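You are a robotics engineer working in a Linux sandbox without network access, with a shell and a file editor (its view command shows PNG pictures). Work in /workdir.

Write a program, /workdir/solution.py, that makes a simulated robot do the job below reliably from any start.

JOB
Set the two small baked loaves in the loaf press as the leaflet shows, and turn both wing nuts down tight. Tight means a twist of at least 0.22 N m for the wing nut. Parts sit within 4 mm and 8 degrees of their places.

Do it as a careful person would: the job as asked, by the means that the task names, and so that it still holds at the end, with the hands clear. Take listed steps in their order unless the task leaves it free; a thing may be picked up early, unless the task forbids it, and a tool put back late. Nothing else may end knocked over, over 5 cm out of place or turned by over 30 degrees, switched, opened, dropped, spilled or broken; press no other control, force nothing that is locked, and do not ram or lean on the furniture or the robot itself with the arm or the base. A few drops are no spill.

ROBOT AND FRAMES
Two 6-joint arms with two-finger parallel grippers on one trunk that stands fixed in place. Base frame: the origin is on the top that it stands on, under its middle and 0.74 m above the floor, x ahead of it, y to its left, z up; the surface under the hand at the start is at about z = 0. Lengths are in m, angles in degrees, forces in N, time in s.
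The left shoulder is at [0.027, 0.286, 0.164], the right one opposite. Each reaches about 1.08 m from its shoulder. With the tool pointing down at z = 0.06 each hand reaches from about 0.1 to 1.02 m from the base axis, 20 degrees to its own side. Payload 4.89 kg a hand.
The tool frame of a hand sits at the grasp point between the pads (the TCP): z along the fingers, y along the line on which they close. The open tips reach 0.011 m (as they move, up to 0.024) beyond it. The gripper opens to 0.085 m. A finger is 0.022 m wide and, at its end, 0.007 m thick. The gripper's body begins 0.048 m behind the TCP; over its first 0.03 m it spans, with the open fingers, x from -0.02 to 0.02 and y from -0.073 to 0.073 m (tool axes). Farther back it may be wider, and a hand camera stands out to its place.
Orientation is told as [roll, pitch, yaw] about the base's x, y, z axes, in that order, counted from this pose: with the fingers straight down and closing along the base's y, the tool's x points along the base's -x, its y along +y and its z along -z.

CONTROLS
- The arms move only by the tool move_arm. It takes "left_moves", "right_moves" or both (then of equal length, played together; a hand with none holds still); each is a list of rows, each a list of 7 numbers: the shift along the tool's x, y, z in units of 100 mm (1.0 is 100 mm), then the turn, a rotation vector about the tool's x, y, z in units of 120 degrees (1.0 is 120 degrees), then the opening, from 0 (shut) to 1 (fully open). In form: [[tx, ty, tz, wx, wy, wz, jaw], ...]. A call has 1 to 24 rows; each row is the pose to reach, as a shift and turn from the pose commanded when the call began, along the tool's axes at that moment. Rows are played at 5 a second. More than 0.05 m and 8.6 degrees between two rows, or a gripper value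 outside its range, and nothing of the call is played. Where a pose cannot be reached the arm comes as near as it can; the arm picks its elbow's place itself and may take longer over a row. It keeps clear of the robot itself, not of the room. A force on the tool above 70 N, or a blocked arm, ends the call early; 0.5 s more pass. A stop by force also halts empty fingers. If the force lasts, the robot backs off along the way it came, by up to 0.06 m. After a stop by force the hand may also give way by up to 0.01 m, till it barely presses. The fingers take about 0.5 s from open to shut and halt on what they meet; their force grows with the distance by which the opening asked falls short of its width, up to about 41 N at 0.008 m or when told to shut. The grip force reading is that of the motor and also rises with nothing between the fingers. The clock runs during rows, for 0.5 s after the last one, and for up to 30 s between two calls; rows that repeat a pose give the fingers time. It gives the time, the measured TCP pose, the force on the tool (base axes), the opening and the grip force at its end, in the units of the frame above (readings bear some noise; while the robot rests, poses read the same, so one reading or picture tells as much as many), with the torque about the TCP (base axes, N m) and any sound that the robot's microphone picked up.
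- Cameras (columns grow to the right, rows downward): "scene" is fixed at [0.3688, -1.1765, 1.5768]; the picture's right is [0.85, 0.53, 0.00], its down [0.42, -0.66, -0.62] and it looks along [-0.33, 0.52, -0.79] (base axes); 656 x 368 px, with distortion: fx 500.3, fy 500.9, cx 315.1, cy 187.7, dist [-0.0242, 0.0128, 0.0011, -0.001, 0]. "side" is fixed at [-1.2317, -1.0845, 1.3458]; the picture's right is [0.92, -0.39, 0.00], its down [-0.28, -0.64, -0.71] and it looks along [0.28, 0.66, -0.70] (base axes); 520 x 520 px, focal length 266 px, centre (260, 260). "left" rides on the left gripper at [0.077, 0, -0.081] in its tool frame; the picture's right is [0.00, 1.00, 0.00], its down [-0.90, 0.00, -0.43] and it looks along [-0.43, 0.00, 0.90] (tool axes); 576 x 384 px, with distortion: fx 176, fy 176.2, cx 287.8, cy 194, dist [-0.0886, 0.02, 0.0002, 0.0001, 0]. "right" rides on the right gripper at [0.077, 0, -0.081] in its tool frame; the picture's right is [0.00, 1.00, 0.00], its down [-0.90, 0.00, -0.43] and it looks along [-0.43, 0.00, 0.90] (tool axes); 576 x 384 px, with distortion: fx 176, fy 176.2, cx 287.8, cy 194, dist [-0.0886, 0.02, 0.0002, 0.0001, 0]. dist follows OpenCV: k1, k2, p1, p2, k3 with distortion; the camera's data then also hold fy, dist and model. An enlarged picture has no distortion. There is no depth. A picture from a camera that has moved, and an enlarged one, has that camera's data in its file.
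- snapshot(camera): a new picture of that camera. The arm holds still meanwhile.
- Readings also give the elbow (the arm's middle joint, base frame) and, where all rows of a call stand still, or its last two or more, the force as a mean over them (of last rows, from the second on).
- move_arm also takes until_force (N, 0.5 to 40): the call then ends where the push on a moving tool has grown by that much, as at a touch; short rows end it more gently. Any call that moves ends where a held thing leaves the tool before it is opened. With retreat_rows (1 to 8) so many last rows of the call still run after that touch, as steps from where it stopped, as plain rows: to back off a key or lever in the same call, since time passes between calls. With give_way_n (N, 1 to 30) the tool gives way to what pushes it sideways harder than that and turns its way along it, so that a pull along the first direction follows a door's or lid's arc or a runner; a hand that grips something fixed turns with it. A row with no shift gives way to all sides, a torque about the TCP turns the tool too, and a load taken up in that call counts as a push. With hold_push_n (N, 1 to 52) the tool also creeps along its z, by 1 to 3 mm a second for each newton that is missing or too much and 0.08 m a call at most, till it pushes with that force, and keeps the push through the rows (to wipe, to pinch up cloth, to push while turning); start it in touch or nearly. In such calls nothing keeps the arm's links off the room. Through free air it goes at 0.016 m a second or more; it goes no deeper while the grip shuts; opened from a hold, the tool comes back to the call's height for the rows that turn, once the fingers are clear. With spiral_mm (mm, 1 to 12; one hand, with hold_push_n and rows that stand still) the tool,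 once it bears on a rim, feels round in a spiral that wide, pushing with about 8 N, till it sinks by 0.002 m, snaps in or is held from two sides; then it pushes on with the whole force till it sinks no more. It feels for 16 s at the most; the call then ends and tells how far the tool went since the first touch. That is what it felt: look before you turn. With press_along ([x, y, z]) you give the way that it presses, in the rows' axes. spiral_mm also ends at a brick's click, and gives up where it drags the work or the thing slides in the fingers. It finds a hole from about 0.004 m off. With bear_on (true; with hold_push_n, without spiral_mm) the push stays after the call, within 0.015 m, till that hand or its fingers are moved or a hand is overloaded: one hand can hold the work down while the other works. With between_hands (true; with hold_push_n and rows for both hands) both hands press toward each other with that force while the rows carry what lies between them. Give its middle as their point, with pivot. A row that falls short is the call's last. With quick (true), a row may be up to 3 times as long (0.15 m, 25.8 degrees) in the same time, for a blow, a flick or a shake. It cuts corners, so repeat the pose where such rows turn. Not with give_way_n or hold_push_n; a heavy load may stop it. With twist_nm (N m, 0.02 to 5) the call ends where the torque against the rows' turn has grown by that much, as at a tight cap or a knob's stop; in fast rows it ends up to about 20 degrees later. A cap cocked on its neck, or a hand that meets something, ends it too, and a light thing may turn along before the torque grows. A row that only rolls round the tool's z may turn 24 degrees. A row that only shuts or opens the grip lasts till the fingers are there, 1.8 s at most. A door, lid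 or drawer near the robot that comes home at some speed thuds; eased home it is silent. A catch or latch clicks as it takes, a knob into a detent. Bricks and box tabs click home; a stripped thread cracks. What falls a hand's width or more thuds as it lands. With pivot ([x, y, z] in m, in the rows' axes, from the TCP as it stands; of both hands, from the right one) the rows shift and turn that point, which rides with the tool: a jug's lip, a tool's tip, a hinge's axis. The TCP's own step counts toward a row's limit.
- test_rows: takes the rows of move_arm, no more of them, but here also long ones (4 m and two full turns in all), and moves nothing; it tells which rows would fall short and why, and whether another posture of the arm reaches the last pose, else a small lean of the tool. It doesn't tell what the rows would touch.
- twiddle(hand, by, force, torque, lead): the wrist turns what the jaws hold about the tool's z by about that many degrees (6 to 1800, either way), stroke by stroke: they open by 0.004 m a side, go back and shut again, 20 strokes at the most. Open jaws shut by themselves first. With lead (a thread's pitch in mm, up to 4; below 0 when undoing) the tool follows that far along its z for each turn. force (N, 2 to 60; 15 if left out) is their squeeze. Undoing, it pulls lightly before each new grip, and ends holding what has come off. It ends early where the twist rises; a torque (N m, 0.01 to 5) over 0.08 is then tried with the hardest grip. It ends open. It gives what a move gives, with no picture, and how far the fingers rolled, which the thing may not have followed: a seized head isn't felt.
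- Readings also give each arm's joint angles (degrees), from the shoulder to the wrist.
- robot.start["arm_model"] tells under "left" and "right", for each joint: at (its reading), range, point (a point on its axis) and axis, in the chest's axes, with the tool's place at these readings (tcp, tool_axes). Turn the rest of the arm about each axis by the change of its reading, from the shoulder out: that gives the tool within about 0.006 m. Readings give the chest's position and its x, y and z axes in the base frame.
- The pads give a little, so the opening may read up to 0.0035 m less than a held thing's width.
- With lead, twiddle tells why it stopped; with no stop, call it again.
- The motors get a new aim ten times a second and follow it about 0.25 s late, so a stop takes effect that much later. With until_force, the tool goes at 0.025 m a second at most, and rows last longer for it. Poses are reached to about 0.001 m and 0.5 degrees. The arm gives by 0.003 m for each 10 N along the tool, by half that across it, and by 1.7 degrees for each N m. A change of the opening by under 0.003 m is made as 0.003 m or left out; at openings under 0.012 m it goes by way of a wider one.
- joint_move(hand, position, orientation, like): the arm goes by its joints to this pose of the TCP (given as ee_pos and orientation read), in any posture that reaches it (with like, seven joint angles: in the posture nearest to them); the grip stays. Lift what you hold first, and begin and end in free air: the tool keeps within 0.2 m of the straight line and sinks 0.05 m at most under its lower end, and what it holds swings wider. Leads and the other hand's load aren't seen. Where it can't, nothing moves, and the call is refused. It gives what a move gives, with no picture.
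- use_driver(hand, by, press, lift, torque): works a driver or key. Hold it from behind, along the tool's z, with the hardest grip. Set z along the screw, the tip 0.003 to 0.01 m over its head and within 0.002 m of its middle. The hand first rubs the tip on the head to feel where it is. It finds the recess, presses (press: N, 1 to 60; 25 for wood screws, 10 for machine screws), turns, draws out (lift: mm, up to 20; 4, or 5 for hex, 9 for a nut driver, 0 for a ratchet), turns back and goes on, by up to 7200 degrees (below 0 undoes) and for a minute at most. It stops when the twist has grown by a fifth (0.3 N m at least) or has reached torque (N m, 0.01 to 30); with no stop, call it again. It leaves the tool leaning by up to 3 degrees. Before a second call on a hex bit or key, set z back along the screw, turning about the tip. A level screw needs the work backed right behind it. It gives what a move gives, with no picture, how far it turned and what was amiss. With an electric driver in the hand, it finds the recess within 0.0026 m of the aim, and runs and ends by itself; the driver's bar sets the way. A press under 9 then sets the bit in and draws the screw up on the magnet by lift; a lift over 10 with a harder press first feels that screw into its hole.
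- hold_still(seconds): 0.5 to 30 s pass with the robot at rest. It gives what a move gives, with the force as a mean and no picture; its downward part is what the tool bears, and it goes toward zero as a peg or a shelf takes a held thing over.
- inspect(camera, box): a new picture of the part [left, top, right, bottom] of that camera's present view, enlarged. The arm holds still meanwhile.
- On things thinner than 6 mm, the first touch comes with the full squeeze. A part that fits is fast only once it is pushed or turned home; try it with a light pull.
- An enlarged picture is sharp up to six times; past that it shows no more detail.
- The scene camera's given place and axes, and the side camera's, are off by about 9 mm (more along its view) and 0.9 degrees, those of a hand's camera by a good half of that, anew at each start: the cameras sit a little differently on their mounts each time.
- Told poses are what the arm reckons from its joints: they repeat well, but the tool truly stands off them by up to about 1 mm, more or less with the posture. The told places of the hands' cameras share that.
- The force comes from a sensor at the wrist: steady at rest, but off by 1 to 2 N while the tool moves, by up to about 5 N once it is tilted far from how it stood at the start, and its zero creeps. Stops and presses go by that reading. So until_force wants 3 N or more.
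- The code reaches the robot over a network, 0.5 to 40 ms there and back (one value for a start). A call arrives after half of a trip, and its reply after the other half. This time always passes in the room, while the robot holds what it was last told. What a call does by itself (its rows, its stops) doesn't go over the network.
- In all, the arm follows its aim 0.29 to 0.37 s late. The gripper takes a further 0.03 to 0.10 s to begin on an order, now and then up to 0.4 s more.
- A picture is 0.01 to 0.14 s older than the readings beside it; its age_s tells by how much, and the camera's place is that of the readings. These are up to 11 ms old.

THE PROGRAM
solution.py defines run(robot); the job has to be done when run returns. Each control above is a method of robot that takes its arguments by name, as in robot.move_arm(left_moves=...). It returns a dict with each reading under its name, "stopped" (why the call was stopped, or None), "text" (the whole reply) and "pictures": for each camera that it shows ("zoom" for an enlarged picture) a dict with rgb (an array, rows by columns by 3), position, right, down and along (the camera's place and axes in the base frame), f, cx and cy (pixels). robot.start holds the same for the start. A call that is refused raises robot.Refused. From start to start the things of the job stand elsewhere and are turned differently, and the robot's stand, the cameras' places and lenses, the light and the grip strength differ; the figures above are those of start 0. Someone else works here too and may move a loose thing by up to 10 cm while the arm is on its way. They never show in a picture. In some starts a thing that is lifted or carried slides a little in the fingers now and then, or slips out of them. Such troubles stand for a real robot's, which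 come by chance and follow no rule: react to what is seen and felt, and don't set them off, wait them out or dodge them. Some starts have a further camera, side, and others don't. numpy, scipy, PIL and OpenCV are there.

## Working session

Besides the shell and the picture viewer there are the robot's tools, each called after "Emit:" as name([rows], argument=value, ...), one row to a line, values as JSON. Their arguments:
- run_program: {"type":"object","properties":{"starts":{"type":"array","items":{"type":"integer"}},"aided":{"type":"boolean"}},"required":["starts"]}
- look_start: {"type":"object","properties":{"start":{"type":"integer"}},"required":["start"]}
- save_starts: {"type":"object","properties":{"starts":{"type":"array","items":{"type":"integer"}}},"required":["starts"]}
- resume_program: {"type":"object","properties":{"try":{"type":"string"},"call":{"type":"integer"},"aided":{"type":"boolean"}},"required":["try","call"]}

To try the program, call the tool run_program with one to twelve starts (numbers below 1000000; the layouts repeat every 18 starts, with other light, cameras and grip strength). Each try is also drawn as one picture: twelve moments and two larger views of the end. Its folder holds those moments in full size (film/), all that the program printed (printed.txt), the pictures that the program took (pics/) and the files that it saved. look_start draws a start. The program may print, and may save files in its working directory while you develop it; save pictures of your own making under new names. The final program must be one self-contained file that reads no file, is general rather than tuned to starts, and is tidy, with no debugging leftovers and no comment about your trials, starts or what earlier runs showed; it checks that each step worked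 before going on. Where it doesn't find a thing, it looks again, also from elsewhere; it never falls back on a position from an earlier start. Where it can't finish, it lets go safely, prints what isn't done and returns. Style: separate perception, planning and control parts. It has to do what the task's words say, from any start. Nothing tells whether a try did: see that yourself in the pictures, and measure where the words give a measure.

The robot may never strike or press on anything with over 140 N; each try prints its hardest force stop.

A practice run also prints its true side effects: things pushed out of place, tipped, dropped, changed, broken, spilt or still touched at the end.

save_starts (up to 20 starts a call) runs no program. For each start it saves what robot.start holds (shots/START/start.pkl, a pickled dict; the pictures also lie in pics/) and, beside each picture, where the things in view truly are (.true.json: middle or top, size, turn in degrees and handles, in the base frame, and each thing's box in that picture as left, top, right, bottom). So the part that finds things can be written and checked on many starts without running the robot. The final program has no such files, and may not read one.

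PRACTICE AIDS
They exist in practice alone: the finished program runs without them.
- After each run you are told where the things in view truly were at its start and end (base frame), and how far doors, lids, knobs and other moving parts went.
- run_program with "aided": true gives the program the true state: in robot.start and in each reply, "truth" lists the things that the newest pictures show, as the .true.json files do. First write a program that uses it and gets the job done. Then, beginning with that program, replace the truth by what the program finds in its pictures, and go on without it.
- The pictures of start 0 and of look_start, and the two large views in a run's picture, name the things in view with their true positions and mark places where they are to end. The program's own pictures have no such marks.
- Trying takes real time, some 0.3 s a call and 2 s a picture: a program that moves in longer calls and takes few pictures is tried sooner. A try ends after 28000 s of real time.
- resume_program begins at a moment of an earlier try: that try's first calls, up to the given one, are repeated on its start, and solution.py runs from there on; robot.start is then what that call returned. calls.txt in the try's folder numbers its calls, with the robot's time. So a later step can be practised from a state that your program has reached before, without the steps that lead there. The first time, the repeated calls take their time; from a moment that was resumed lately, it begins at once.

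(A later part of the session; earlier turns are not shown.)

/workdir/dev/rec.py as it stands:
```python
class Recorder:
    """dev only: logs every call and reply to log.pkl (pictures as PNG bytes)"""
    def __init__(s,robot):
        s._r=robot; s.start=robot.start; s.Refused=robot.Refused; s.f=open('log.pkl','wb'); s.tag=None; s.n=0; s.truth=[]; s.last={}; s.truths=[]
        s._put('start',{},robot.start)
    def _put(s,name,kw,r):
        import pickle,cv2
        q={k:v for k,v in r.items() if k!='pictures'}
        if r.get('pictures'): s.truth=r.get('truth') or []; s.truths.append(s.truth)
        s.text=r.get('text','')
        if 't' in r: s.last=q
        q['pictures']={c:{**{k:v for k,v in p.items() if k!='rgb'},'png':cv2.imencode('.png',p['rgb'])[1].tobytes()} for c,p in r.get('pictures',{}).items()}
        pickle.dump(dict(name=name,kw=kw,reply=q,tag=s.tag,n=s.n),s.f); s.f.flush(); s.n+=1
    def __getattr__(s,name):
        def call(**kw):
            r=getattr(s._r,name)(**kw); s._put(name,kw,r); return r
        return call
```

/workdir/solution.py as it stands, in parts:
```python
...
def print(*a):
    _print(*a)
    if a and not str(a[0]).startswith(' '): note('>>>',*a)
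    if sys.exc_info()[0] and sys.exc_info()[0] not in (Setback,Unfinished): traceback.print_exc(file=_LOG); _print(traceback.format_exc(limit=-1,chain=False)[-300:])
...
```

```bash
cd /workdir && cat src/a_geometry.py src/e_finder.py
```

```text
import collections
import functools
import itertools
from dataclasses import dataclass, replace

import cv2
import numpy as np
from scipy import ndimage
from scipy.linalg import block_diag
from scipy.spatial import ConvexHull
from scipy.spatial.transform import Rotation

# ======================================================================================
# Geometry. Poses are 4 x 4 matrices, lengths are in metres and angles in degrees.
# ======================================================================================

MM = 0.001
EX, EY, EZ = np.eye(3)
HANDS = ("left", "right")
DOWN = np.diag([-1.0, 1.0, -1.0, 1.0])  # the tool with its fingers straight down
FULL_OPENING = 0.085
ROW_STEP, ROW_TURN = 0.04, 8.0


def unit(v):
    v = np.asarray(v, float)
    return v / np.maximum(np.linalg.norm(v, axis=-1, keepdims=True), 1e-12)


def pose(rotation=None, position=(0, 0, 0)):
    T = np.eye(4)
    if rotation is not None:
        T[:3, :3] = rotation
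    T[:3, 3] = position
    return T


def shift(x=0.0, y=0.0, z=0.0):
    return pose(None, (x, y, z))


def spin(vector):
    """Rotation matrix of a rotation vector in radians."""
    return cv2.Rodrigues(np.asarray(vector, float))[0]


def turn(axis, degrees):
    return pose(spin(unit(axis) * np.radians(degrees)))


def rotation_vector(R):
    return Rotation.from_matrix(R[:3, :3]).as_rotvec()


def inverse(T):
    return pose(T[:3, :3].T, -T[:3, :3].T @ T[:3, 3])


def transform(T, points):
    return np.asarray(points) @ T[:3, :3].T + T[:3, 3]


def moved(T, offset):
    return pose(T[:3, :3], T[:3, 3] + offset)


def nudged(T, step):
    """The pose shifted by step[:3] and turned about its own origin by step[3:] (radians)."""
    return pose(spin(step[3:]) @ T[:3, :3], T[:3, 3] + step[:3])


def difference(A, B):
    """The step that nudges pose B onto pose A."""
    return np.r_[A[:3, 3] - B[:3, 3], rotation_vector(A[:3, :3] @ B[:3, :3].T)]


def distance(A, B):
    return float(np.linalg.norm(A[:3, 3] - B[:3, 3]))


def angle(a, b):
    return np.degrees(np.arccos(np.clip(unit(a) @ unit(b), -1, 1)))


def turn_between(A, B):
    return np.degrees(np.linalg.norm(difference(A, B)[3:]))


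def aligning(a, b):
    """The smallest rotation that takes direction a to direction b."""
    axis = np.cross(unit(a), unit(b))
    if np.linalg.norm(axis) < 1e-9:
        axis = np.cross(a, EX + 0.3 * EY)
    return turn(axis, angle(a, b))


def heading(direction):
    return np.degrees(np.arctan2(direction[1], direction[0]))


def unspun(T, like):
    """The pose turned about its own z until its x is nearest to that of another pose."""
    return T @ turn(EZ, heading(T[:3, :3].T @ like[:3, 0]))


def other(hand):
    return HANDS[hand == "left"]


def string_of_balls(first, last, radius, count):
    """Rows of x, y, z and radius: balls evenly spaced from one centre to another."""
    return np.c_[np.linspace(first, last, count), np.full(count, radius)]


def sparse(points, spacing):
    """The first of the points in each cell of a grid."""
    return points[np.unique(np.round(points / spacing), axis=0, return_index=True)[1]]


def blend(A, B, shares):
    """Poses at the given shares of the straight way from A to B."""
    step = difference(B, A)
    return np.array([nudged(A, share * step) for share in shares])


class Solid:
    """A box with rounded upright edges, for keeping clear of; fully rounded it is a cylinder."""

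    def __init__(self, frame, half, radius=0.0):
        self.frame, self.half, self.radius = frame, np.array(half, float), radius
        extent = np.abs(frame[:3, :3]) @ self.half
        self.low, self.high = frame[:3, 3] - extent, frame[:3, 3] + extent

    def at(self, T):
        return Solid(T @ self.frame, self.half, self.radius)

    def distances(self, points):
        x, y, z = (np.abs((points - self.frame[:3, 3]) @ self.frame[:3, :3]) - self.half).T
        x, y = x + self.radius, y + self.radius
        side = np.hypot(np.maximum(x, 0), np.maximum(y, 0)) + np.minimum(np.maximum(x, y), 0) - self.radius
        return np.hypot(np.maximum(side, 0), np.maximum(z, 0)) + np.minimum(np.maximum(side, z), 0)

    def tops(self, points):
        """The heights at which upright lines through the points leave it, or zero where they miss it."""
        up = self.frame[2, :3] + 1e-9
        middle, reach = (self.frame[:3, 3] - points) @ self.frame[:3, :3] / up, np.abs(self.half / up)
        enter, leave = (middle - reach).max(1), (middle + reach).min(1)
        return np.where(self.distances(points + np.outer(enter + leave, EZ / 2)) < 0, points[:, 2] + leave, 0.0)


# ======================================================================================
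# Perception: finding the board and the parts
# ======================================================================================

def square(point, reach):
    """The region (x from, x to, y from, y to) round a point."""
    return point[0] - reach, point[0] + reach, point[1] - reach, point[1] + reach


class Plan:
    """A level grid over a region, on which views can be laid together."""

    def __init__(self, region, step):
        self.step = step
        self.x, self.y = np.meshgrid(np.arange(*region[:2], step), np.arange(*region[2:], step))

    def points(self, z):
        return np.stack([self.x, self.y, z + 0 * self.x], -1)

    def cells(self, points):
        """The rows and the columns of points."""
        return tuple(np.rint((points[..., k] - grid[0, 0]) / self.step).astype(int) for k, grid in ((1, self.y), (0, self.x)))

    def material(self, views, name, z, besides=()):
        """The mean likelihood of a material at a height, leaving out the pixels of some known parts."""
        total, count = np.zeros(self.x.shape, np.float32), np.zeros(self.x.shape, np.float32)
        for view in views:
            pixels = view.project(self.points(z))[0]
            known = sum((view.silhouette(thing.kind.shape, thing.pose) for thing in besides), np.zeros_like(view.filled, np.uint8))
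            shown = sample((view.open_pixels() & (cv2.dilate(known, np.ones((5, 5))) == 0)).astype(np.uint8), pixels) > 0
            total += shown * sample(view.material(name), pixels)
            count += shown
        return total / np.maximum(count, 1)

    def stencil(self, shape, T, band):
        """A filter that takes the mean over a shape's footprint, less the mean over a band round it."""
        half = int((np.abs(transform(T, shape.corners)[:, :2]).max() + band) / self.step) + 2
        inside = np.zeros((2 * half + 1, 2 * half + 1), np.uint8)
        for piece in shape.pieces:
            outline = np.rint(8 * (transform(T, piece)[:, :2] / self.step + half)).astype(np.int32)
            cv2.fillConvexPoly(inside, cv2.convexHull(outline), 1, shift=3)
        around = band_round(inside, band / self.step)
        return (inside / inside.sum() - around / around.sum()).astype(np.float32)


def band_round(mask, width):
    gaps = cv2.distanceTransform(1 - mask, cv2.DIST_L2, 3)
    return (gaps > 0) & (gaps <= max(width, 1.5))


def lone_peaks(image, reach):
    """How far each peak of an image stands out from whatever runs on for a reach to two opposite sides."""
    ways = ring(2 * reach / MM, 0, sides=24)[:12, :2].round()
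    stripes = np.max([np.minimum(*(ndimage.shift(image, side * way, order=0) for side in (-1, 1))) for way in ways], 0)
    return (image - stripes.clip(0)) * (image == ndimage.maximum_filter(image, 7))


def board_hue(views):
    """The hue of the green board as one camera shows it."""
    hues = np.vstack([view.hues()[view.filled][::23] for view in views])
    green = np.array(PLAIN_GREEN)
    for reach in (0.22, 0.15, 0.1, 0.1):
        near = np.linalg.norm(hues - green, axis=1) < reach
        if near.any():
            green = np.median(hues[near], 0)
    return green


def find_board(views, region):
    """The pose of the green board, with its y pointing away from the robot, or None."""
    plan = Plan(region, 3 * MM)
    height = 2 * BOARD_SOLID.half[2]
    green = ndimage.binary_opening(plan.material(views, "green", height) > 0.6, iterations=3)
    if green.sum() * plan.step ** 2 < BOARD_SOLID.half[0] * BOARD_SOLID.half[1]:
        return None
    corners = cv2.boxPoints(cv2.minAreaRect(np.c_[plan.x[green], plan.y[green]].astype(np.float32))).astype(float)
    length = max(corners[1] - corners[0], corners[2] - corners[1], key=np.linalg.norm)
    guess = shift(*corners.mean(0)) @ turn(EZ, heading(length * -np.sign(length[1])))
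    return fit_shape(BOARD_SHAPE, guess, views, 14 * MM, belief([0.02, 0.02, 1e-6], [1e-4, 1e-4, 3]), 0.8 * MM).pose


def find_leaflet(views, board):
    """The pose of the leaflet that stands behind the board."""
    hold = belief([0.03, 0.03, 1e-6], [1e-4, 1e-4, 3])
    fits = [fit_shape(LEAFLET_SHAPE, board @ shift(x=along) @ LEAFLET_BEHIND_BOARD, views, 16 * MM, hold, 1 * MM)
            for along in (0, -0.025, 0.025)]
    return max(fits, key=lambda fit: fit.score).pose


class Ground:
    """The table top and solids on it, on which parts come to rest."""
    TIPPINGS = [np.array([np.eye(3)] + [turn(axis, step)[:3, :3] for axis in ring(2000, 0, sides=24)]) for step in (8, 8, 8, 8, 4, 2, 1)]

    def __init__(self, solids):
        self.solids = solids

    def heights(self, points):
        """The height of the topmost surface at the place of each point."""
        heights = np.zeros(points.shape[:-1])
        for solid in self.solids:
            near = ((points[..., :2] > solid.low[:2]) & (points[..., :2] < solid.high[:2])).all(-1)
            if near.any():
                heights[near] = np.maximum(heights[near], solid.tops(points[near]))
        return heights

    def gap(self, kind, T):
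        """How far a part stays from all that could carry it; below zero where it is sunk into something."""
        points = transform(T, kind.surface)
        near = [solid for solid in self.solids if (solid.low < points.max(0) + 0.02).all() and (solid.high > points.min(0) - 0.02).all()]
        return min([points[:, 2].min()] + [solid.distances(points).min() for solid in near])

    def level(self, kind, T):
        """The pose of a part that is set down, without tipping, on what is under its middle."""
        return moved(T, EZ * (self.heights(transform(T, [kind.middle]))[0] - transform(T, kind.skin)[:, 2].min()))

    def resting(self, kind, T):
        """The poses in which a part may come to rest at a place: level, and tipped over whatever is uneven there."""
        poses, centre = [self.level(kind, T)], transform(T, kind.centre)
        plan = Plan(square(centre, 1.5 * kind.radius + 0.02), max(1.5 * MM, kind.radius / 60))
        relief, points = ndimage.maximum_filter(self.heights(plan.points(0)), 2), transform(T, kind.surface)
        if np.ptp(relief[plan.cells(points + 5 * MM * unit(points - centre))]) < MM:
            return poses
        for pivot in centre + np.vstack([0 * EZ, ring(min(kind.radius / 3 / MM, 16), 0, sides=6)]):
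            R = np.eye(3)
            for tippings in self.TIPPINGS:
                tipped = pivot * [1, 1, 0] + (points - pivot) @ (tippings @ R).swapaxes(1, 2)
                lifts = (relief[plan.cells(tipped)] - tipped[..., 2]).max(1)
                R = tippings[(lifts + 1e-6 * np.sign(np.arange(len(lifts)))).argmin()] @ R
            settled = pose(R, (*pivot[:2], lifts.min())) @ shift(*-pivot) @ T
            if all(turn_between(settled, known) > 5 or distance(settled, known) > 4 * MM for known in poses):
                poses.append(settled)
        return poses


def find_bar(views, board, region):
    """Roughly the pose of the bar, by the streak of wood that it makes on the board; or None."""
    plan, height = Plan(region, 3 * MM), 2 * BOARD_SOLID.half[2]
    on_board = ndimage.binary_erosion(Ground([BOARD_SOLID.at(board)]).heights(plan.points(0)), iterations=6)
    wood = on_board * sum(plan.material(views, name, height + 0.01) for name in ("wood", "crust"))
    guesses = [shift(z=height) @ turn(EZ, yaw) for yaw in np.arange(0, 180, BAR.yaw_step)]
    responses = np.array([cv2.filter2D(wood, -1, plan.stencil(BAR.shape, T, 8 * MM)) for T in guesses])
    best, *peak = np.unravel_index(responses.argmax(), responses.shape)
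    return moved(guesses[best], plan.points(0)[tuple(peak)]) if responses.max() > 0.3 else None


def colour_contrast(kind, T, views):
    """How much more of the part's material its silhouette holds than a band round it."""
    contrasts, weights = [], []
    for view in views:
        pixels, depth = view.project(transform(T, kind.shape.corners))
        band = 4 * MM * view.f / depth.mean()
        low, high = (np.clip(end, 0, view.size).astype(int) for end in (pixels.min(0) - band, pixels.max(0) + band + 2))
        if (high - low).min() > 4:
            window = np.s_[low[1]:high[1], low[0]:high[0]]
            inside, shown = view.silhouette(kind.shape, T, low, high - low), view.open_pixels()[window]
            likely = view.material(kind.tint)[window]
            within, around = likely[shown & (inside > 0)], likely[shown & band_round(inside, band)]
            if len(around) > 20 and len(within) > 0.3 * inside.sum() > 0:
                contrasts.append(within.mean() - around.mean())
                weights.append(len(within) * (depth.mean() / view.f) ** 2)  # the area in sight
    return float(np.average(contrasts, weights=weights)) if contrasts else 0.0


def top_likeness(kind, T, view):
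    """How well the colours on top of an upright part, a little inside its outline, suit its material."""
    body = kind.shape.pieces[0]
    outline = body[ConvexHull(body[:, :2]).vertices, :2]
    band = 0.75 * np.linspace(outline, np.roll(outline, 1, 0), 8, endpoint=False).reshape(-1, 2)
    probes = transform(T, np.c_[band, np.full(len(band), body[:, 2].max())])
    probes = probes[view.sees(probes)]
    return float(sample(view.material(kind.material), view.project(probes)[0][None]).mean()) if len(probes) else 0.0


def resting_belief(T, level, rolls=False, spread=8 * MM):
    """What is known beforehand of a part that rests at about a pose."""
    hold = belief([spread, spread, 0.15 * MM], [0.15, 0.15, 20]) if level else belief([spread, spread, 4 * MM], [7, 7, 20])
    if rolls and level:
        axis = T[:3, 2]
        hold[3:, 3:] = belief(1, [0.7, 15, 20], pose(np.c_[unit(np.cross(axis, EZ)), axis, EZ]))[3:, 3:]
    return hold


def hollowness(walls, T, views):
    """Above zero where the edges inside a hollow part are seen, and below zero where they ought to be but are not."""
    matches = [EdgeMatch(view, walls, T, 3 * MM) for view in views]
    return sum((match.pull(T, 1.2 * MM)[4] - 0.25).sum() for match in matches if match.count) / (len(views) * len(walls.samples))


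def judged(kind, fit, views):
    """A fit whose score also counts what is seen within its silhouette."""
    if fit.score == 0:
        return fit
    inner = 0.0 if kind.walls is None else hollowness(kind.walls, fit.pose, views)
    colour = min(1.0, colour_contrast(kind, fit.pose, views) / 0.8)
    return replace(fit, score=(0.6 * fit.score + 0.4 * colour + 0.7 * inner) * min(1.0, 0.5 + fit.seen))


class Finder:
    """Searches views of a region for the parts of one kind: first by colour and footprint, then by their edges."""
    HOPELESS_SCORE, GOOD_SCORE, SURE_SCORE = 0.3, 0.45, 0.68
    LEAST_CONTRAST = 0.12

    def __init__(self, kind, views, region, scene):
        self.kind, self.views, self.region, self.scene = kind, views, region, scene
        self.floor, self.heap, self.world = scene.floor(), scene.heap(), Ground(scene.solids())
        self.alike = [thing for thing in scene.known() if thing.kind.material == kind.material]
        self.least_score = self.HOPELESS_SCORE if kind is BASE else self.GOOD_SCORE  # much of the base may be covered

    def find(self, count):
        """The poses of up to count parts besides the known ones, the surest first."""
        usual, unusual = ([rest for rest in self.kind.rests if rest.usual == usual] for usual in (True, False))
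        piled = [rest for rest in self.kind.rests if not rest.raised]
        fits = []
        for rests, ground, besides in ((usual, self.floor, self.alike), (unusual, self.floor, self.alike), (piled, self.heap, ())):
            places = itertools.islice(self._places(rests, ground, besides), count + 4)
            while len(self._apart(fits, self.SURE_SCORE)) < count and rests and (guesses := next(places, None)):
                fits.append(self._best_fit(guesses, ground))
        return self._apart(fits, self.least_score)[:count]

    def misses(self, thing):
        """Whether the views show the place of a known part, and the part is not there."""
        (x, y, _), views = thing.middle, self._showing(thing.middle)
        if not (views and self.region[0] < x < self.region[1] and self.region[2] < y < self.region[3]):
            return False
        fit = self.scene.fitted(thing, views, thing.pose, 4 * MM, thing.resting_belief())
        return fit.seen > 0.3 and judged(self.kind, fit, views).score < self.least_score

    def _showing(self, point):
        """The views in which nothing but other parts may hide a point."""
        for view in self.views:
            view.blockers = []
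        return [view for view in self.views if view.sees(point[None])[0]]

    def _apart(self, fits, least_score):
        """The poses of the good fits, the best first, without those that lie in the place of a known or a better one."""
        middles, poses = [thing.middle for thing in self.scene.known() if thing.kind is self.kind], []
        for fit in sorted(fits, key=lambda fit: -fit.score):
            middle = transform(fit.pose, self.kind.middle)
            if fit.score > least_score and all(np.hypot(*(middle - taken)[:2]) > min(0.6 * self.kind.radius, 0.03) for taken in middles):
                middles.append(middle)
                poses.append(fit.pose)
        return poses

    def _places(self, rests, ground, besides):
        """For one place after the other, the likeliest first: the (rest, pose) guesses that suit the colours there."""
        kind = self.kind
        plan = Plan(self.region, 3 * MM if kind.radius > 0.04 else 1.5 * MM)
        relief, guesses, responses = ground.heights(plan.points(0)), [], []
        for rest in rests:
            height = np.ptp(transform(rest.tip, kind.shape.pieces[0])[:, 2])
            likely = plan.material(self.views, kind.tint, relief + rest.raised + kind.colour_level * height, besides)
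            for yaw in np.arange(0, max(rest.period, 1), kind.yaw_step):
                guesses.append((rest, kind.lying(rest, yaw)))
                responses.append(cv2.filter2D(likely, -1, plan.stencil(kind.shape, guesses[-1][1], 8 * MM)))
        responses = np.array(responses)
        peaks = lone_peaks(responses.max(0), 1.6 * kind.radius / plan.step)
        peaks *= Ground(self.scene.furniture()).heights(plan.points(0)) == 0
        while peaks.max() > self.LEAST_CONTRAST:
            peak = np.unravel_index(peaks.argmax(), peaks.shape)
            gaps = np.hypot(plan.x - plan.x[peak], plan.y - plan.y[peak])
            near = gaps < 8 * MM
            local, x, y = responses[:, near], plan.x[near], plan.y[near]
            order = np.argsort(-local.max(1))
            if kind.radius > 0.04:
                order = [k for rest in rests for k in [k for k in order if guesses[k][0] is rest][:3]]
            yield [(guesses[k][0], shift(x[local[k].argmax()], y[local[k].argmax()]) @ guesses[k][1]) for k in order]
            peaks[gaps < min(1.2 * kind.radius, 0.05)] = 0

    def _best_fit(self, guesses, ground):
        """The best fit from the guesses at one place; a doubtful one is tried again from all round it."""
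        views = self._showing(transform(ground.level(self.kind, guesses[0][1]), self.kind.middle)) or self.views
        tried = sorted(((self._rested_fit(rest, guess, ground, views), rest, guess) for rest, guess in guesses),
                       key=lambda entry: entry[0].score)
        best = tried[-1][0]
        for _, rest, guess in {id(entry[1]): entry for entry in tried}.values():
            for way in ring(16, 0, sides=6):
                if self.HOPELESS_SCORE < best.score < self.SURE_SCORE:
                    best = max(best, self._rested_fit(rest, moved(guess, way), ground, views), key=lambda fit: fit.score)
        if self.kind.walls:  # a hollow part has the same outline with its opening at the other end
            turned = best.pose @ self.kind.flip
            if hollowness(self.kind.walls, turned, views) > hollowness(self.kind.walls, best.pose, views) + 0.04:
                return replace(best, pose=turned)
        return best

    def _rested_fit(self, rest, guess, ground, views):
        fits = []
        for T in ground.resting(self.kind, guess):
            level = turn_between(T, guess) < 0.5
            hold = resting_belief(T, level, rest.rolls)
            fit = fit_shape(self.kind.shape, moved(T, EZ * rest.raised), views, 6 * MM, hold)
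            if fit.score > self.HOPELESS_SCORE and not level:
                fit = fit_shape(self.kind.shape, fit.pose, views, 5 * MM, hold)
            fit = judged(self.kind, fit, views)
            fits.append(replace(fit, score=fit.score - self._doubt(rest, fit.pose)))
        return max(fits, key=lambda fit: fit.score)

    def _doubt(self, rest, T):
        """What speaks against a pose: it is rare, nothing carries it, a known part has the same colour there, or it has been refuted."""
        explained = any(Ground(thing.solids()).heights(transform(T, [self.kind.middle])).any() for thing in self.alike)
        unsupported = 0.0 if rest.raised else np.clip(abs(self.world.gap(self.kind, T)) / MM - 2.5, 0, 10)
        refutations = sum(self.kind.is_alike(T, refuted) for thing in self.scene.of_kind(self.kind) for refuted in thing.refuted)
        untouched = all(thing.pose is None for thing in self.scene.of_kind(self.kind))
        return (0.12 if untouched else 0.04) * (not rest.usual) + 0.04 * unsupported + 0.08 * (explained + refutations)
```

```bash
cd /workdir && cat src/m_kinematics.py src/n_room.py src/o_paths.py
```

```text
# ======================================================================================
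# Planning: the arms' kinematics and the room that they take
# ======================================================================================

def spins(axis, radians):
    """Rotation matrices about one axis, for an array of angles."""
    K = np.cross(axis, np.eye(3)).T
    a = np.asarray(radians)[..., None, None]
    return np.eye(3) + np.sin(a) * K + (1 - np.cos(a)) * (K @ K)


def swing(axis, a, b):
    """The angles in radians about the axis that take directions a towards directions b."""
    return np.arctan2(np.cross(a, b) @ axis, (a * b).sum(-1) - (a @ axis) * (b @ axis))


def rotated(R, v):
    return (R @ np.asarray(v)[..., None])[..., 0]


class Kinematics:
    """Closed-form model of a six-joint arm with its elbow up, from the axes that the robot tells."""
    WRIST_BENDS = (20, 160)
    JOINT_MARGIN = 3.0

    def __init__(self, model, chest):
        self.joints = [i for i, axis in enumerate(model["axis"]) if np.any(axis)]
        self.rest = np.array(model["at"])[self.joints]
        self.limits = np.array(model["range"])[self.joints] + [self.JOINT_MARGIN, -self.JOINT_MARGIN]
        self.limits[4] = self.WRIST_BENDS
        self.points = transform(chest, np.array(model["point"])[self.joints])
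        self.axes = unit(np.array(model["axis"])[self.joints] @ chest[:3, :3].T)
        self.tool = chest @ pose(Rotation.from_matrix(np.array(model["tool_axes"]).T).as_matrix(), model["tcp"])
        self.wrist = self.points[4] + self.axes[4] * ((self.points[5] - self.points[4]) @ self.axes[4])
        self.link_of_ball, self.balls = self._link_balls()

    def _link_balls(self):
        foot, shoulder, elbow, hinge, knuckle = self.points[:5]
        inward = unit(knuckle - hinge)
        upper = elbow + inward * ((shoulder - elbow) @ inward)
        links = [(0, foot - 0.1 * EZ, foot + 0.02 * EZ, 0.06, 4),
                 (1, shoulder - 0.1 * inward, shoulder + 0.02 * inward, 0.06, 4), (1, shoulder, upper, 0.05, 12),
                 (2, elbow + 0.02 * inward, elbow + 0.14 * inward, 0.055, 4), (2, elbow, hinge, 0.038, 13),
                 (3, hinge - 0.02 * inward, knuckle, 0.04, 5), (4, knuckle, self.wrist, 0.04, 4)]
        owners = np.concatenate([[link] * count for link, *_, count in links])
        return owners, np.vstack([string_of_balls(*link[1:]) for link in links])

    def motions(self, angles):
        """How each link has moved from its rest, for rows of joint angles: shape (rows, 6, 4, 4)."""
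        turns = np.radians(np.atleast_2d(angles) - self.rest)
        chain = np.tile(np.eye(4), (len(turns), 6, 1, 1))
        for i in range(6):
            R = spins(self.axes[i], turns[:, i])
            chain[:, i, :3, :3], chain[:, i, :3, 3] = R, self.points[i] - R @ self.points[i]
            if i:
                chain[:, i] = chain[:, i - 1] @ chain[:, i]
        return chain

    def poses(self, angles):
        return self.motions(angles)[:, 5] @ self.tool

    def link_centres(self, angles):
        motions = self.motions(angles)[:, self.link_of_ball]
        return rotated(motions[..., :3, :3], self.balls[:, :3]) + motions[..., :3, 3]

    def solve(self, poses):
        """Joint angles for a stack of tool poses, and which of them the arm reaches."""
        (foot, shoulder, elbow, hinge), (up, side, _, hinge_axis, bend_axis, roll_axis) = self.points[:4], self.axes
        motion = poses @ inverse(self.tool)
        R = motion[:, :3, :3]
        wrist = R @ self.wrist + motion[:, :3, 3] - foot
        height, offset = wrist @ up, (self.wrist - foot) @ side
        ahead = np.cross(side, up) * np.sign(np.cross(side, up) @ (self.wrist - foot))
        reach_squared = (wrist ** 2).sum(1) - height ** 2 - offset ** 2
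        planar = np.sqrt(np.abs(reach_squared))[:, None] * ahead + offset * side + height[:, None] * up
        pan = swing(up, planar, wrist)
        R = spins(up, -pan) @ R
        pitch = swing(side, bend_axis, np.cross(side, R @ roll_axis) * np.sign(np.cross(side, roll_axis) @ bend_axis))
        R = spins(side, -pitch) @ R
        bend = swing(bend_axis, roll_axis, R @ roll_axis)
        roll = swing(roll_axis, bend_axis, spins(bend_axis, -bend) @ R @ bend_axis)
        span = foot + planar - spins(side, pitch) @ (self.wrist - hinge) - shoulder
        upper, fore, span = (v - (v @ side)[..., None] * side for v in (elbow - shoulder, hinge - elbow, span))
        cosine = ((span ** 2).sum(1) - upper @ upper - fore @ fore) / (2 * np.linalg.norm(upper) * np.linalg.norm(fore))
        flex = np.arccos(np.clip(cosine, -1, 1)) - swing(side, upper, fore)
        lift = swing(side, upper + spins(side, flex) @ fore, span)
        turns = np.c_[pan, lift, flex, (pitch - lift - flex) * np.sign(hinge_axis @ side), bend, roll]
        middle = self.limits.mean(1)
        angles = (self.rest + np.degrees(turns) - middle + 180) % 360 - 180 + middle
        within = ((angles >= self.limits[:, 0]) & (angles <= self.limits[:, 1])).all(1)
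        return angles, within & (reach_squared > 0.05 ** 2) & (np.abs(cosine) < 0.97)


@functools.lru_cache(256)
def hand_balls(gap):
    """Balls that fill the gripper at an opening, in the tool frame: those of its body, then the fingers'."""
    y, z = gap / 2 / MM, finger_reach(gap) / MM
    body = [(0, 0, -120, 42), (0, 0, -155, 41), (0, 0, -190, 41), (0, 0, -225, 44), (0, 0, -260, 46),
            (80, 0, -99, 20), (52, 0, -115, 13), (-42, 0, -96, 18), (-42, 0, -112, 18),
            (0, 9, -68, 21), (0, -9, -68, 21), (0, 24, -88, 21), (0, -24, -88, 21)]
    finger = [(x, y + 3.5, z - back, 3.7) for x in (-7.5, 0, 7.5) for back in (3.7, 10, 17, 25, 33)]
    finger += [(x, y + out, z, 0) for x in (-10.5, 10.5) for out in (0, 7)]
    finger += [(0, y + 7, z - back, 7) for back in (13, 24, 35)]
    for x in (-1, 1):
        finger += list(string_of_balls((5 * x, y + 25, z - 51), (5 * x, 61, -85), 10, 4))
        finger += list(string_of_balls((11 * x, y + 9, z - 46), (11 * x, 13, -77), 9, 4))
    return MM * np.array(body), MM * np.vstack([finger, np.array(finger) * [1, -1, 1, 1]])


class Room:
    """The solids and balls that a moving arm has to keep clear of."""
    FAR = 0.03

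    def __init__(self, solids, balls):
        self.solids, self.balls = solids, balls

    def clearance(self, centres, radii, floor=0.0):
        """For each row of balls, its least distance from anything in the room, up to FAR."""
        gaps = np.minimum(centres[..., 2] - radii - floor, self.FAR)
        low, high = centres.min((0, 1)) - radii.max() - self.FAR, centres.max((0, 1)) + radii.max() + self.FAR
        radii = np.broadcast_to(radii, gaps.shape)
        for solid in self.solids:
            if (solid.low < high).all() and (solid.high > low).all():
                near = centres[..., 2] - radii < solid.high[2] + self.FAR
                gaps[near] = np.minimum(gaps[near], solid.distances(centres[near]) - radii[near])
        for ball in self.balls:
            if (ball[:3] - ball[3] < high).all() and (ball[:3] + ball[3] > low).all():
                gaps = np.minimum(gaps, np.linalg.norm(centres - ball[:3], axis=-1) - ball[3] - radii)
        return gaps.min(1)


def placed_balls(poses, balls):
    return np.einsum("nij,mj->nmi", poses[:, :3, :3], balls[:, :3]) + poses[:, None, :3, 3]


def ball_gaps(centres, radii, other_centres, other_radii):
    """Row by row, the least distance between two sets of balls."""
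    squares = (centres ** 2).sum(-1)[:, :, None] + (other_centres ** 2).sum(-1)[:, None] - 2 * centres @ other_centres.swapaxes(1, 2)
    return (np.sqrt(np.abs(squares)) - radii[:, None] - other_radii).min((1, 2))


@functools.lru_cache(1)
def open_hand_balls():
    """A few balls that fill the fully open hand: those of the gripper, then those of the wrist behind it."""
    body, fingers = hand_balls(FULL_OPENING)
    balls = np.vstack([body, fingers[fingers[:, 3] > 5 * MM]])
    return balls[balls[:, 2] > -0.14], balls[balls[:, 2] <= -0.14]


class Reach:
    """Tells where one arm can go in a room."""
    ARM_MARGIN, BODY_MARGIN = 16 * MM, 2 * MM
    SELF_MARGIN = 26 * MM  # the robot will not bring its own parts any nearer to each other
    BLOCKED = -2 * MM

    def __init__(self, kinematics, room, floor):
        self.kinematics, self.room = kinematics, room
        self.floor = floor  # the height that the hand and its load have to stay above

    def check(self, poses, gap, load=None):
        """Joint angles and clearances of a stack of tool poses; the clearance is -1 where out of reach."""
        angles, reached = self.kinematics.solve(poses)
        clearance = np.where(reached, Room.FAR, -1.0)
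        body, fingers = hand_balls(round(gap, 3))
        for balls in (fingers, body + [0, 0, 0, self.BODY_MARGIN], load):
            alive = clearance > self.BLOCKED
            if balls is not None and alive.any():
                gaps = self.room.clearance(placed_balls(poses[alive], balls), balls[:, 3], self.floor)
                clearance[alive] = np.minimum(clearance[alive], gaps)
        alive = clearance > self.BLOCKED
        if alive.any():
            clearance[alive] = np.minimum(clearance[alive], self._arm_clearance(angles[alive], poses[alive], load))
        return angles, clearance

    def _arm_clearance(self, angles, poses, load):
        """How far the arm's links stay from the room, from each other and from the hand and its load."""
        arm = self.kinematics
        link, centres, radii = arm.link_of_ball, arm.link_centres(angles), arm.balls[:, 3]
        gripper, wrist = open_hand_balls()
        pairs = [(placed_balls(poses, gripper), gripper[:, 3] + self.SELF_MARGIN, link < 4),
                 (placed_balls(poses, wrist), wrist[:, 3] + self.SELF_MARGIN, link < 2),
                 (centres[:, link > 2], radii[link > 2] + self.SELF_MARGIN + 8 * MM, link < 2)]
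        if load is not None:
            pairs.append((placed_balls(poses, load[::4]), load[::4, 3] + self.ARM_MARGIN, link < 4))
        gaps = [ball_gaps(places, sizes, centres[:, near], radii[near]) for places, sizes, near in pairs]
        return np.min(gaps + [self.room.clearance(centres[:, link > 0], radii[link > 0] + self.ARM_MARGIN)], 0)


def arm_balls(kinematics, angles):
    """Balls that the other arm has to keep out of, in the base frame."""
    hand = np.vstack(open_hand_balls())
    centres = np.vstack([kinematics.link_centres(angles)[0], placed_balls(kinematics.poses(angles), hand)[0]])
    return np.c_[centres, np.r_[kinematics.balls[:, 3], hand[:, 3]] + Reach.SELF_MARGIN]


def load_balls(kind, in_hand):
    """Points all over a held part, in the tool frame."""
    points = sparse(kind.skin, 8 * MM)
    return np.c_[transform(in_hand, points), np.full(len(points), 2 * MM)]


def eased(rows):
    """Shares of a way, row by row, that start and end at half speed."""
    steps = np.ones(int(np.ceil(max(rows, 1))) + 1)
    steps[[0, -1]] = 0.5
    return np.cumsum(steps) / steps.sum()


def straight(A, B, step=ROW_STEP):
    return list(blend(A, B, eased(max(distance(A, B) / step, turn_between(A, B) / ROW_TURN))))


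def by_joints(kinematics, first, last):
    """Rows of tool poses along the way on which all joints turn evenly."""
    probe = kinematics.poses(np.linspace(first, last, 13))
    rate = max(max(distance(A, B) / ROW_STEP, turn_between(A, B) / ROW_TURN) for A, B in zip(probe, probe[1:]))
    return list(kinematics.poses(first + (last - first) * eased(12 * rate)[:, None]))


def thinned(path, count):
    """At most count poses of a path, evenly spread and ending with its last."""
    return [path[i] for i in np.unique(np.linspace(len(path) - 1, 0, count, endpoint=False).round().astype(int))]


def nearest_on_path(path, T):
    """The pose on a path of rows that is nearest to T."""
    best = []
    for A, B in zip(path, path[1:]):
        way, offset = (difference(end, A) * [1, 1, 1, 0.1, 0.1, 0.1] for end in (B, T))
        share = np.clip(offset @ way / max(way @ way, 1e-12), 0, 1)
        best.append((np.linalg.norm(offset - share * way), blend(A, B, [share])[0]))
    return min(best, key=lambda entry: entry[0])[1]
```

```bash
cd /workdir && cat src/p_planner.py
```

```text
PARKED = {"left": shift(0.3, 0.26, 0.56) @ turn(EZ, -90) @ DOWN, "right": shift(0.3, -0.26, 0.56) @ turn(EZ, 90) @ DOWN}


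class Router:
    """Plans collision-free ways for one arm at a time."""
    WANTED, LEAST = 14 * MM, 3 * MM
    LIFTS = (0.0, 0.02, 0.05, 0.08, 0.12, 0.18, 0.26)

    def __init__(self, kinematics, scene):
        self.kinematics, self.scene = kinematics, scene

    def angles(self, hand, T):
        return self.kinematics[hand].solve(T[None])[0][0]

    def reach(self, hand, without=(), floor=0.0, other_pose=None):
        """The reach of a hand while the other one is at a pose, or parked."""
        idle = other(hand)
        balls = arm_balls(self.kinematics[idle], self.angles(idle, PARKED[idle] if other_pose is None else other_pose))
        return Reach(self.kinematics[hand], Room(self.scene.solids(without), balls), floor)

    def _ascent(self, reach, T, height, gap, load):
        """A pose so much higher to which the straight way is free: right above if that can be, or else aslant. Or None."""
        if height <= 0:
            return T
        need = max(-0.05, min(self.LEAST, reach.check(T[None], gap, load)[1][0] - 2 * MM))
        outward = turn(EZ, heading(T[:3, 3] - reach.kinematics.points[0]))
        for slant, yaw in [(0, 0), *itertools.product((0.5, 1.2), (0, 60, -60, 120, -120, 180))]:
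            top = moved(T, height * EZ + min(height, 0.1) * slant * (outward @ turn(EZ, yaw))[:3, 0])
            if reach.check(blend(T, top, np.linspace(0, 1, 12)), gap, load)[1].min() >= need:
                return top
        return None

    def routes(self, hand, poses, target, gap, load=None):
        """Rows that take a hand up, across and down to the target, for each free way; the better ones first."""
        arm, start = self.kinematics[hand], poses[hand]
        held, points = (None, None) if load is None else (load.thing, load.balls)
        floor = 0.0 if held is self.scene.base else self.scene.unknown_height()
        low, high = (self.reach(hand, [held], level, poses[other(hand)]) for level in (0.0, floor))
        balls = np.vstack(hand_balls(round(gap, 3)) + (() if load is None else (points,)))
        lowest = (placed_balls(np.array([start, target]), balls)[..., 2] - balls[:, 3]).min(1)
        narrow, ends = [], {}
        for detour, lift in itertools.product((False, True), self.LIFTS):
            if lift not in ends:
                ends[lift] = [self._ascent(low, T, floor + self.WANTED + 2 * MM + lift - z, gap, points) for T, z in zip((start, target), lowest)]
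            first, last = ends[lift]
            if first is None or last is None:
                continue
            stations = [self.angles(hand, T) for T in (first, last)]
            if detour:
                open_air = self.angles(hand, shift(0.4, PARKED[hand][1, 3], 0.25 + lift) @ DOWN)
                stations.insert(1, np.r_[open_air[:5], (stations[0][5] + stations[1][5]) / 2])
            legs = [by_joints(arm, *ends) for ends in zip(stations, stations[1:])]
            across = np.vstack([np.linspace(a, b, 4 * len(leg)) for a, b, leg in zip(stations, stations[1:], legs)])
            clearance = high.check(arm.poses(across), gap, points)[1]
            freeing = np.logical_and.accumulate(clearance > np.maximum.accumulate(clearance) - MM)
            clearance = clearance[freeing.sum() - 1:]  # a tight start is of no matter while the way only gets freer
            at_ends = min(clearance[0], clearance[-1]) - MM
            legs = [straight(start, first)] * (distance(start, first) > MM) + legs
            legs += [straight(last, target)] * (distance(last, target) > MM)
            path = [T for leg in legs for T in leg + leg[-1:]]
            if clearance.min() > min(self.WANTED, max(2 * self.LEAST, at_ends)):
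                yield path
            elif clearance.min() > min(self.LEAST, max(at_ends, Reach.BLOCKED)):
                narrow.append((clearance.min(), path))
        yield from (path for _, path in sorted(narrow, key=lambda entry: -entry[0]))


@dataclass
class Stance:
    """Where a hand takes or leaves a part, and the way up from there."""
    cost: float
    tool: np.ndarray
    variant: np.ndarray
    rise: np.ndarray
    opening: float

    @property
    def up(self):
        return unit(self.rise)

    @property
    def above(self):
        return moved(self.tool, self.rise)


@dataclass
class Transfer:
    thing: Thing
    seat: Seat
    hand: str
    grip: Grip
    pick: Stance
    place: Stance

    @property
    def cost(self):
        return self.grip.cost + self.pick.cost + self.place.cost

    @property
    def outcome(self):
        """The pose in which the part ends."""
        return self.thing.kind.landed(self.seat.pose @ self.place.variant)

    @property
    def handy(self):
        """Whether the grip is a good one, and the hand has room and a good view at the seat."""
        return self.grip.fallen is None and max(self.grip.cost, self.place.cost) < 3


@dataclass
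class Load:
    """A part in a hand."""
    hand: str
    thing: Thing
    in_hand: np.ndarray        # its pose in the tool frame
    grip: Grip                 # the one that it was taken with
    transfer: Transfer = None  # the one that it was taken for, while it is worth another try

    @property
    def balls(self):
        return load_balls(self.thing.kind, self.in_hand)


@dataclass
class Drag:
    """A way of leading the base by one of its posts, while its other end trails."""
    thing: Thing
    hand: str
    grip: Grip
    pick: Stance
    trail: np.ndarray  # the poses that the base would pass if it stayed level on the board

    @property
    def cost(self):
        return self.grip.cost + self.pick.cost

    @property
    def tools(self):
        return shift(z=Planner.FIRST_LIFT) @ self.trail @ self.grip.tool


def trail_towards(T, goal):
    """The level poses of a base that is swung about its rear end towards a goal for its front post, and then drawn up to it."""
    rear = BASE.solids[0].half[0]
    foot, post = transform(T, -rear * EX), transform(goal, STUD_X * MM * EX)
    yaw, pull = heading(T[:3, 0]), max(np.hypot(*(post - foot)[:2]) - rear - STUD_X * MM, 0)
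    swung = (heading(post - foot) - yaw + 180) % 360 - 180
    stages = [(share * swung, 0) for share in eased(abs(swung) / 3)] + [(swung, share * pull) for share in eased(pull / 0.015)]
    return np.array([shift(*foot[:2], post[2]) @ turn(EZ, yaw + a) @ shift(x=rear + way) for a, way in [(0, 0)] + stages])


class Planner:
    """Chooses the hand, the grip and the poses with which a part gets to its seat."""
    PICK_RISE, FIRST_LIFT, PLACE_RISE = 0.07, 0.02, 0.025
    SPARES = ((14 * MM, 0.0), (7 * MM, 1.5))  # how much wider the jaws may open, at what cost
    RELEASE_SPARE = 9 * MM
    CHOICES = 12

    def __init__(self, router):
        self.router, self.scene = router, router.scene

    def _best_stance(self, reach, grip, frame, variants, spare, rise, up=None):
        """The handiest way to hold a part whose pose is any of the variants within a frame, or None."""
        tools = frame @ variants @ grip.tool
        usable = (tools[:, 2, 2] < 0.2) & (np.abs(tools[:, 2, 1]) < 0.6)
        if not usable.any():
            return None
        variants, tools = variants[usable], tools[usable]
        ups = unit(EZ - tools[:, 2:3, 1] * tools[:, :3, 1]) if up is None else np.tile(up, (len(tools), 1))
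        costs = (np.degrees(np.arccos(np.clip(-tools[:, 2, 2], -1, 1))) / 40) ** 2
        costs += np.abs(tools[:, 1, 3] - reach.kinematics.points[0, 1]) ** 2
        tightest = np.full(len(tools), Room.FAR)
        opening = grip.opening(spare)
        for height, gap in ((0, grip.width), (0, opening), (10 * MM, opening), (0.5 * rise, opening), (rise, opening)):
            alive = np.flatnonzero(np.isfinite(costs))
            if len(alive) == 0:
                return None
            poses = tools[alive]
            poses[:, :3, 3] += height * ups[alive]
            angles, clearance = reach.check(poses, gap)
            costs[alive] += 0.15 * ((angles[:, 4] - 90) / 60) ** 4 + 0.1 * (angles[:, 5] / 165) ** 8
            costs[alive[clearance < (1.5 * MM if height else -MM)]] = np.inf
            if height:
                tightest[alive] = np.minimum(tightest[alive], clearance)
        costs += 3 * np.clip(1 - tightest / (10 * MM), 0, 1) ** 2
        k = costs.argmin()
        return Stance(costs[k], tools[k], variants[k], rise * ups[k], opening) if np.isfinite(costs[k]) else None

    def as_gripped(self, kind, T, grip):
        """A part's pose as the fingers go by it: a fallen wing nut counts as lying on the floor with its wings level."""
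        if grip.fallen is None:
            return T
        axes, middle = turn(EZ, heading(T[:3, 2]) + 90) @ turn(EX, grip.fallen), transform(T, kind.middle)
        return self.scene.heap(self.scene.of_kind(kind)).level(kind, shift(*middle) @ axes @ shift(*-kind.middle))

    def taking(self, reach, kind, T, grip):
        """The best stance for taking a part that rests at a pose, or None."""
        tilt = angle(T[:3, 2], EZ)
        if kind is NUT and abs(tilt - (grip.fallen or 0)) > (45 if grip.fallen is None else 17):
            return None
        for spare, cost in self.SPARES:
            stance = self._best_stance(reach, grip, self.as_gripped(kind, T, grip), kind.symmetries, spare, self.PICK_RISE)
            if stance:
                stance.cost += cost
                return stance
        return None

    def leaving(self, reach, seat, grip):
        """The best stance for leaving a part at a seat."""
        release = seat.release_height(grip)
        return self._best_stance(reach, grip, seat.pose @ shift(z=release), seat.variants, self.RELEASE_SPARE,
                                 seat.entry - release + self.PLACE_RISE, seat.pose[:3, 2])

    def transfers(self, thing, seats, without=()):
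        """All the ways of bringing a part straight to one of the seats, the best first."""
        found = []
        for hand in HANDS:
            reach = self.router.reach(hand, [thing, *without])
            for grip in GRIPS[thing.kind.name]:
                pick = self.taking(reach, thing.kind, thing.pose, grip)
                for seat in seats if pick else ():
                    place = self.leaving(reach, seat, grip)
                    if place:
                        found.append(Transfer(thing, seat, hand, grip, pick, place))
        return sorted(found, key=lambda transfer: transfer.cost)

    def spots(self, thing, rest, yaws, room, reserved=()):
        """Seats on the board with room round them for a part, the nearest to its present place first."""
        kind, half = thing.kind, BOARD_SOLID.half
        grid = np.array([(x, y, 2 * half[2]) for x in np.arange(-half[0], half[0], 0.01) for y in np.arange(-half[1], half[1], 0.01)])
        solids, found = [*self.scene.furniture(), *self.scene.bodies([thing]), *reserved], []
        for yaw in yaws:
            lying = kind.lying(rest, yaw)
            points = load_balls(kind, lying)[:, :3]
            lying, points = moved(lying, -EZ * points[:, 2].min()), points[points[:, 2] < points[:, 2].min() + 0.03][::3]
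            cells = grid[(np.abs(grid[:, :2]) + np.abs(points[:, :2]).max(0) < half[:2] + 0.1 * kind.radius).all(1)]
            outlines = transform(self.scene.board, cells[:, None] + points * [1, 1, 0] + 0.005 * EZ)
            gaps = np.min([solid.distances(outlines.reshape(-1, 3)) for solid in solids], 0).reshape(outlines.shape[:2]).min(1)
            turned = min(turn_between(self.scene.board @ lying @ symmetry, thing.pose) for symmetry in kind.symmetries)
            costs = np.linalg.norm(transform(self.scene.board, cells) - thing.middle, axis=1) / 0.1 + turned / 60
            costs += 4 * np.clip(1 - gaps / room, 0, 1) ** 2
            found += [(costs[k], cells[k], lying) for k in np.argsort(costs)[:40:10] if gaps[k] > 6 * MM]
        return [Seat(kind, None, self.scene.board @ shift(*cell), entry=0.0, release=0.5 * MM, any_turn=kind.is_round or kind is NUT,
                     ways=lying @ kind.symmetries) for _, cell, lying in sorted(found, key=lambda entry: entry[0])]

    def dumps(self, thing):
        """Seats on the board at which a part may just be got out of the hand."""
        for rest in thing.kind.landings:
            yield from self.spots(thing, rest, np.arange(0, max(rest.period, 1), 30), 0.06)[:24]

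    def is_steady(self, T):
        """Whether a base with this pose lies level, with its studs over what carries it."""
        studs = transform(T, [(side * STUD_X * MM, 0, 0) for side in (-1, 1)] + [(0, side * 0.03, 0) for side in (-1, 1)])
        return bool(np.abs(self.scene.floor().heights(studs) - studs[:, 2]).max() < 2.5 * MM)

    def level_places(self, base):
        return self.spots(base, BASE.rests[0], np.arange(0, 180, 7.5), 0.035)[:30]

    def lifts(self, base, places):
        """Transfers of the whole base to one of the places."""
        for seat in places:
            yield from (transfer for transfer in self.transfers(base, [seat])[:2] if transfer.cost < 3)

    def drags(self, base, places, cost):
        """Drags that begin a series after which the base lies steady near one of the places; the shorter series first."""
        for count, seat in itertools.product((1, 2, 3), places):
            for goal in sorted(seat.pose @ seat.variants, key=lambda T: turn_between(T, base.pose)):
                yield from sorted((drag for end in BASE.symmetries for drag in self._drags_to(base, base.pose, goal, end, count)), key=cost)

    def _drags_to(self, base, start, goal, end, count):
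        """The drags by one end that leave the base steady, if so many are made towards a goal by its ends in turn."""
        trail, post = trail_towards(start @ end, goal @ end), shift(x=STUD_X * MM)
        if distance(*trail[[0, -1]] @ post) < 0.012 or (count == 1 and not self.is_steady(trail[-1])):
            return
        outline = np.vstack([BASE.skin[BASE.skin[:, 2] < SEAT_Z * MM] + rise * EZ for rise in (-0.01, 0)])
        room = Room(self.scene.furniture() + self.scene.bodies([base]), ())
        gaps = room.clearance(placed_balls(trail, outline), np.zeros(len(outline)), floor=-1.0)
        if gaps.min() < min(6 * MM, gaps[0] - MM):
            return
        if count > 1 and not any(self._drags_to(base, trail[-1], goal @ end, turn(EZ, 180), count - 1)):
            return
        for hand, grip in itertools.product(HANDS, POST_GRIPS):
            reach = self.router.reach(hand, [base])
            drag = Drag(base, hand, grip, self._best_stance(reach, grip, start, end[None], 0.025, self.PICK_RISE), trail)
            if drag.pick and reach.check(np.array([*drag.tools, trail[-1] @ grip.tool]), drag.pick.opening)[1].min() > 5 * MM:
                yield drag

    def removals(self, thing, rests, reserved=(), most=8):
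        """Transfers that bring a part to a free spot, for one rest after the other."""
        for rest in rests:
            spots = self.spots(thing, rest, np.arange(0, max(rest.period, 1), 45), 0.09, reserved)[:32]
            yield from sorted(self.transfers(thing, spots), key=lambda first: first.cost + 0.03 * spots.index(first.seat))[:most]

    def stagings(self, thing, seats):
        """Pairs of transfers that bring a part to a free spot, and from there to one of the seats."""
        kind, found = thing.kind, []
        for first in self.removals(thing, kind.landings):
            staged = Thing(kind, first.outcome)
            found += [(first, second) for second in self.transfers(staged, seats, [thing])[:1]]
        return found

    def is_clear(self, seat, thing):
        """Whether no other loose part lies in the way into a seat."""
        others = Ground([solid for near in self.scene.known([thing]) if not near.placed for solid in near.solids()])
        return all(others.gap(seat.kind, seat.pose @ shift(z=height)) > 2 * MM for height in (0, seat.entry))

    def awkwardness(self, kind, T, without):
        """How far the best grip that a part allows in a pose is from a plain one from its top."""
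        reaches = [self.router.reach(hand, without) for hand in HANDS]
        grips = sorted(GRIPS[kind.name], key=lambda grip: grip.awkwardness)
        return next((grip.awkwardness for grip in grips if any(self.taking(reach, kind, T, grip) for reach in reaches)), np.inf)

    def shifts(self, thing):
        """Transfers for a part that is stuck: its own to where it can be taken better, and those of neighbours that are in the way."""
        kind, now = thing.kind, self.awkwardness(thing.kind, thing.pose, [thing])
        removals = list(self.removals(thing, kind.landings + [rest for rest in kind.rests if not rest.usual], most=None))
        gains = [(now - self.awkwardness(kind, own.outcome, [thing]), own) for own in {own.seat: own for own in removals[::-1]}.values()]
        gains.sort(key=lambda entry: 0.1 * entry[1].cost - entry[0])
        yield from (own for gain, own in gains[:self.CHOICES] if gain > 0)
        for near in sorted(self.scene.known([thing]), key=lambda near: distance(near.pose, thing.pose)):
            if not near.placed and self.awkwardness(kind, thing.pose, [thing, near]) < now:
                yield from self.removals(near, near.kind.landings)
        yield from (own for gain, own in gains[:self.CHOICES] if gain == 0)

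    def choices(self, things, seats, cost):
        """Transfers that get one of the parts on towards one of the seats. Those that end handily there come first."""
        tasks = [(thing, [seat for seat in seats if self.is_clear(seat, thing)]) for thing in things]
        straight_ones = sorted((transfer for task in tasks for transfer in self.transfers(*task)), key=cost)
        yield from [transfer for transfer in straight_ones if transfer.handy][:self.CHOICES]
        staged = sorted((pair for task in tasks for pair in self.stagings(*task)), key=lambda pair: cost(pair[0]) + 2 * pair[1].cost)
        yield from [first for first, second in staged if second.handy][:self.CHOICES]
        yield from [transfer for transfer in straight_ones if not transfer.handy][:self.CHOICES]
        yield from [first for first, second in staged if not second.handy][:self.CHOICES]
        for thing in things:
            yield from self.shifts(thing)

    def turnings(self, axis, grip, gap, yaws, sweep):
        """The hands and yaws from which a grip has room to turn clockwise about an axis, the best first."""
        found = []
        for hand in HANDS:
            reach = self.router.reach(hand, self.scene.of_kind(NUT))
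            for first in yaws:
                tools = np.array([axis @ turn(EZ, yaw) @ grip.tool for yaw in np.linspace(first, first - sweep, 13)])
                angles, clearance = reach.check(tools, gap)
                rolls = angles[:, 5]
                if np.ptp(rolls) < sweep + 5 and clearance.min() > MM:
                    found.append((1e-5 * np.abs(rolls).max() + 0.01 * distance(axis, PARKED[hand]) - clearance.min(), hand, first))
        return [entry[1:] for entry in sorted(found)]
```

```bash
cd /workdir && cat dev/build.py dev/ed.py; python3 dev/build.py; python3 -m pyflakes solution.py 2>&1 | head; python3 - <<'EOF'
import re,collections
s=open('solution.py').read()
c=collections.Counter(re.findall(r'[A-Za-z_][A-Za-z_0-9]*',s))
import ast
t=ast.parse(s)
names=set()
for n in ast.walk(t):
    if isinstance(n,(ast.FunctionDef,ast.ClassDef)): names.add(n.name)
    if isinstance(n,ast.Name) and isinstance(n.ctx,ast.Store): names.add(n.id)
    if isinstance(n,ast.Attribute) and isinstance(n.ctx,ast.Store): names.add(n.attr)
    if isinstance(n,ast.arg): names.add(n.arg)
print([n for n in names if c[n]<2])
for f in ast.walk(t):
    if isinstance(f,ast.FunctionDef):
        used={n.id for n in ast.walk(f) if isinstance(n,ast.Name) and isinstance(n.ctx,ast.Load)}
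        st={n.id for n in ast.walk(f) if isinstance(n,ast.Name) and isinstance(n.ctx,ast.Store)}|{a.arg for a in f.args.args}
        u=st-used-{'_','self'}
        if u: print(f.name,u)
L=[len(l) for l in s.split('\n')]
print({k:sum(x>k for x in L) for k in (100,110,120,130,140,150)},len(L))
EOF
```

```text
"""build.py [extra.py ...]: solution.py = src/* (+ recorder and extras for dev)"""
import glob,sys,re
s=''.join(open(f).read() for f in sorted(glob.glob('/workdir/src/[a-z]_*.py')))
s=re.sub(r'\n{4,}','\n\n\n',s)
if len(sys.argv)>1:
    s+='\n\n'+open('/workdir/dev/rec.py').read()
    for f in sys.argv[1:]: s+='\n\n'+open(f).read()
open('/workdir/solution.py','w').write(s); compile(s,'solution.py','exec'); print(s.count('\n'),'lines')
def sub(p,*pairs):
    p=p if p.startswith('/') else '/workdir/'+p
    s=open(p).read()
    for a,b in pairs:
        assert a in s,(p,a)
        s=s.replace(a,b)
    open(p,'w').write(s)
def between(p,a,b,new):
    p=p if p.startswith('/') else '/workdir/'+p
    s=open(p).read(); i=s.index(a); j=s.index(b,i+1) if b else len(s); open(p,'w').write(s[:i]+new+s[j:])
2780 lines
python3.13: No module named pyflakes
['run', '__post_init__']
fit_shape {'last'}
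{100: 322, 110: 195, 120: 98, 130: 37, 140: 6, 150: 0} 2781
```

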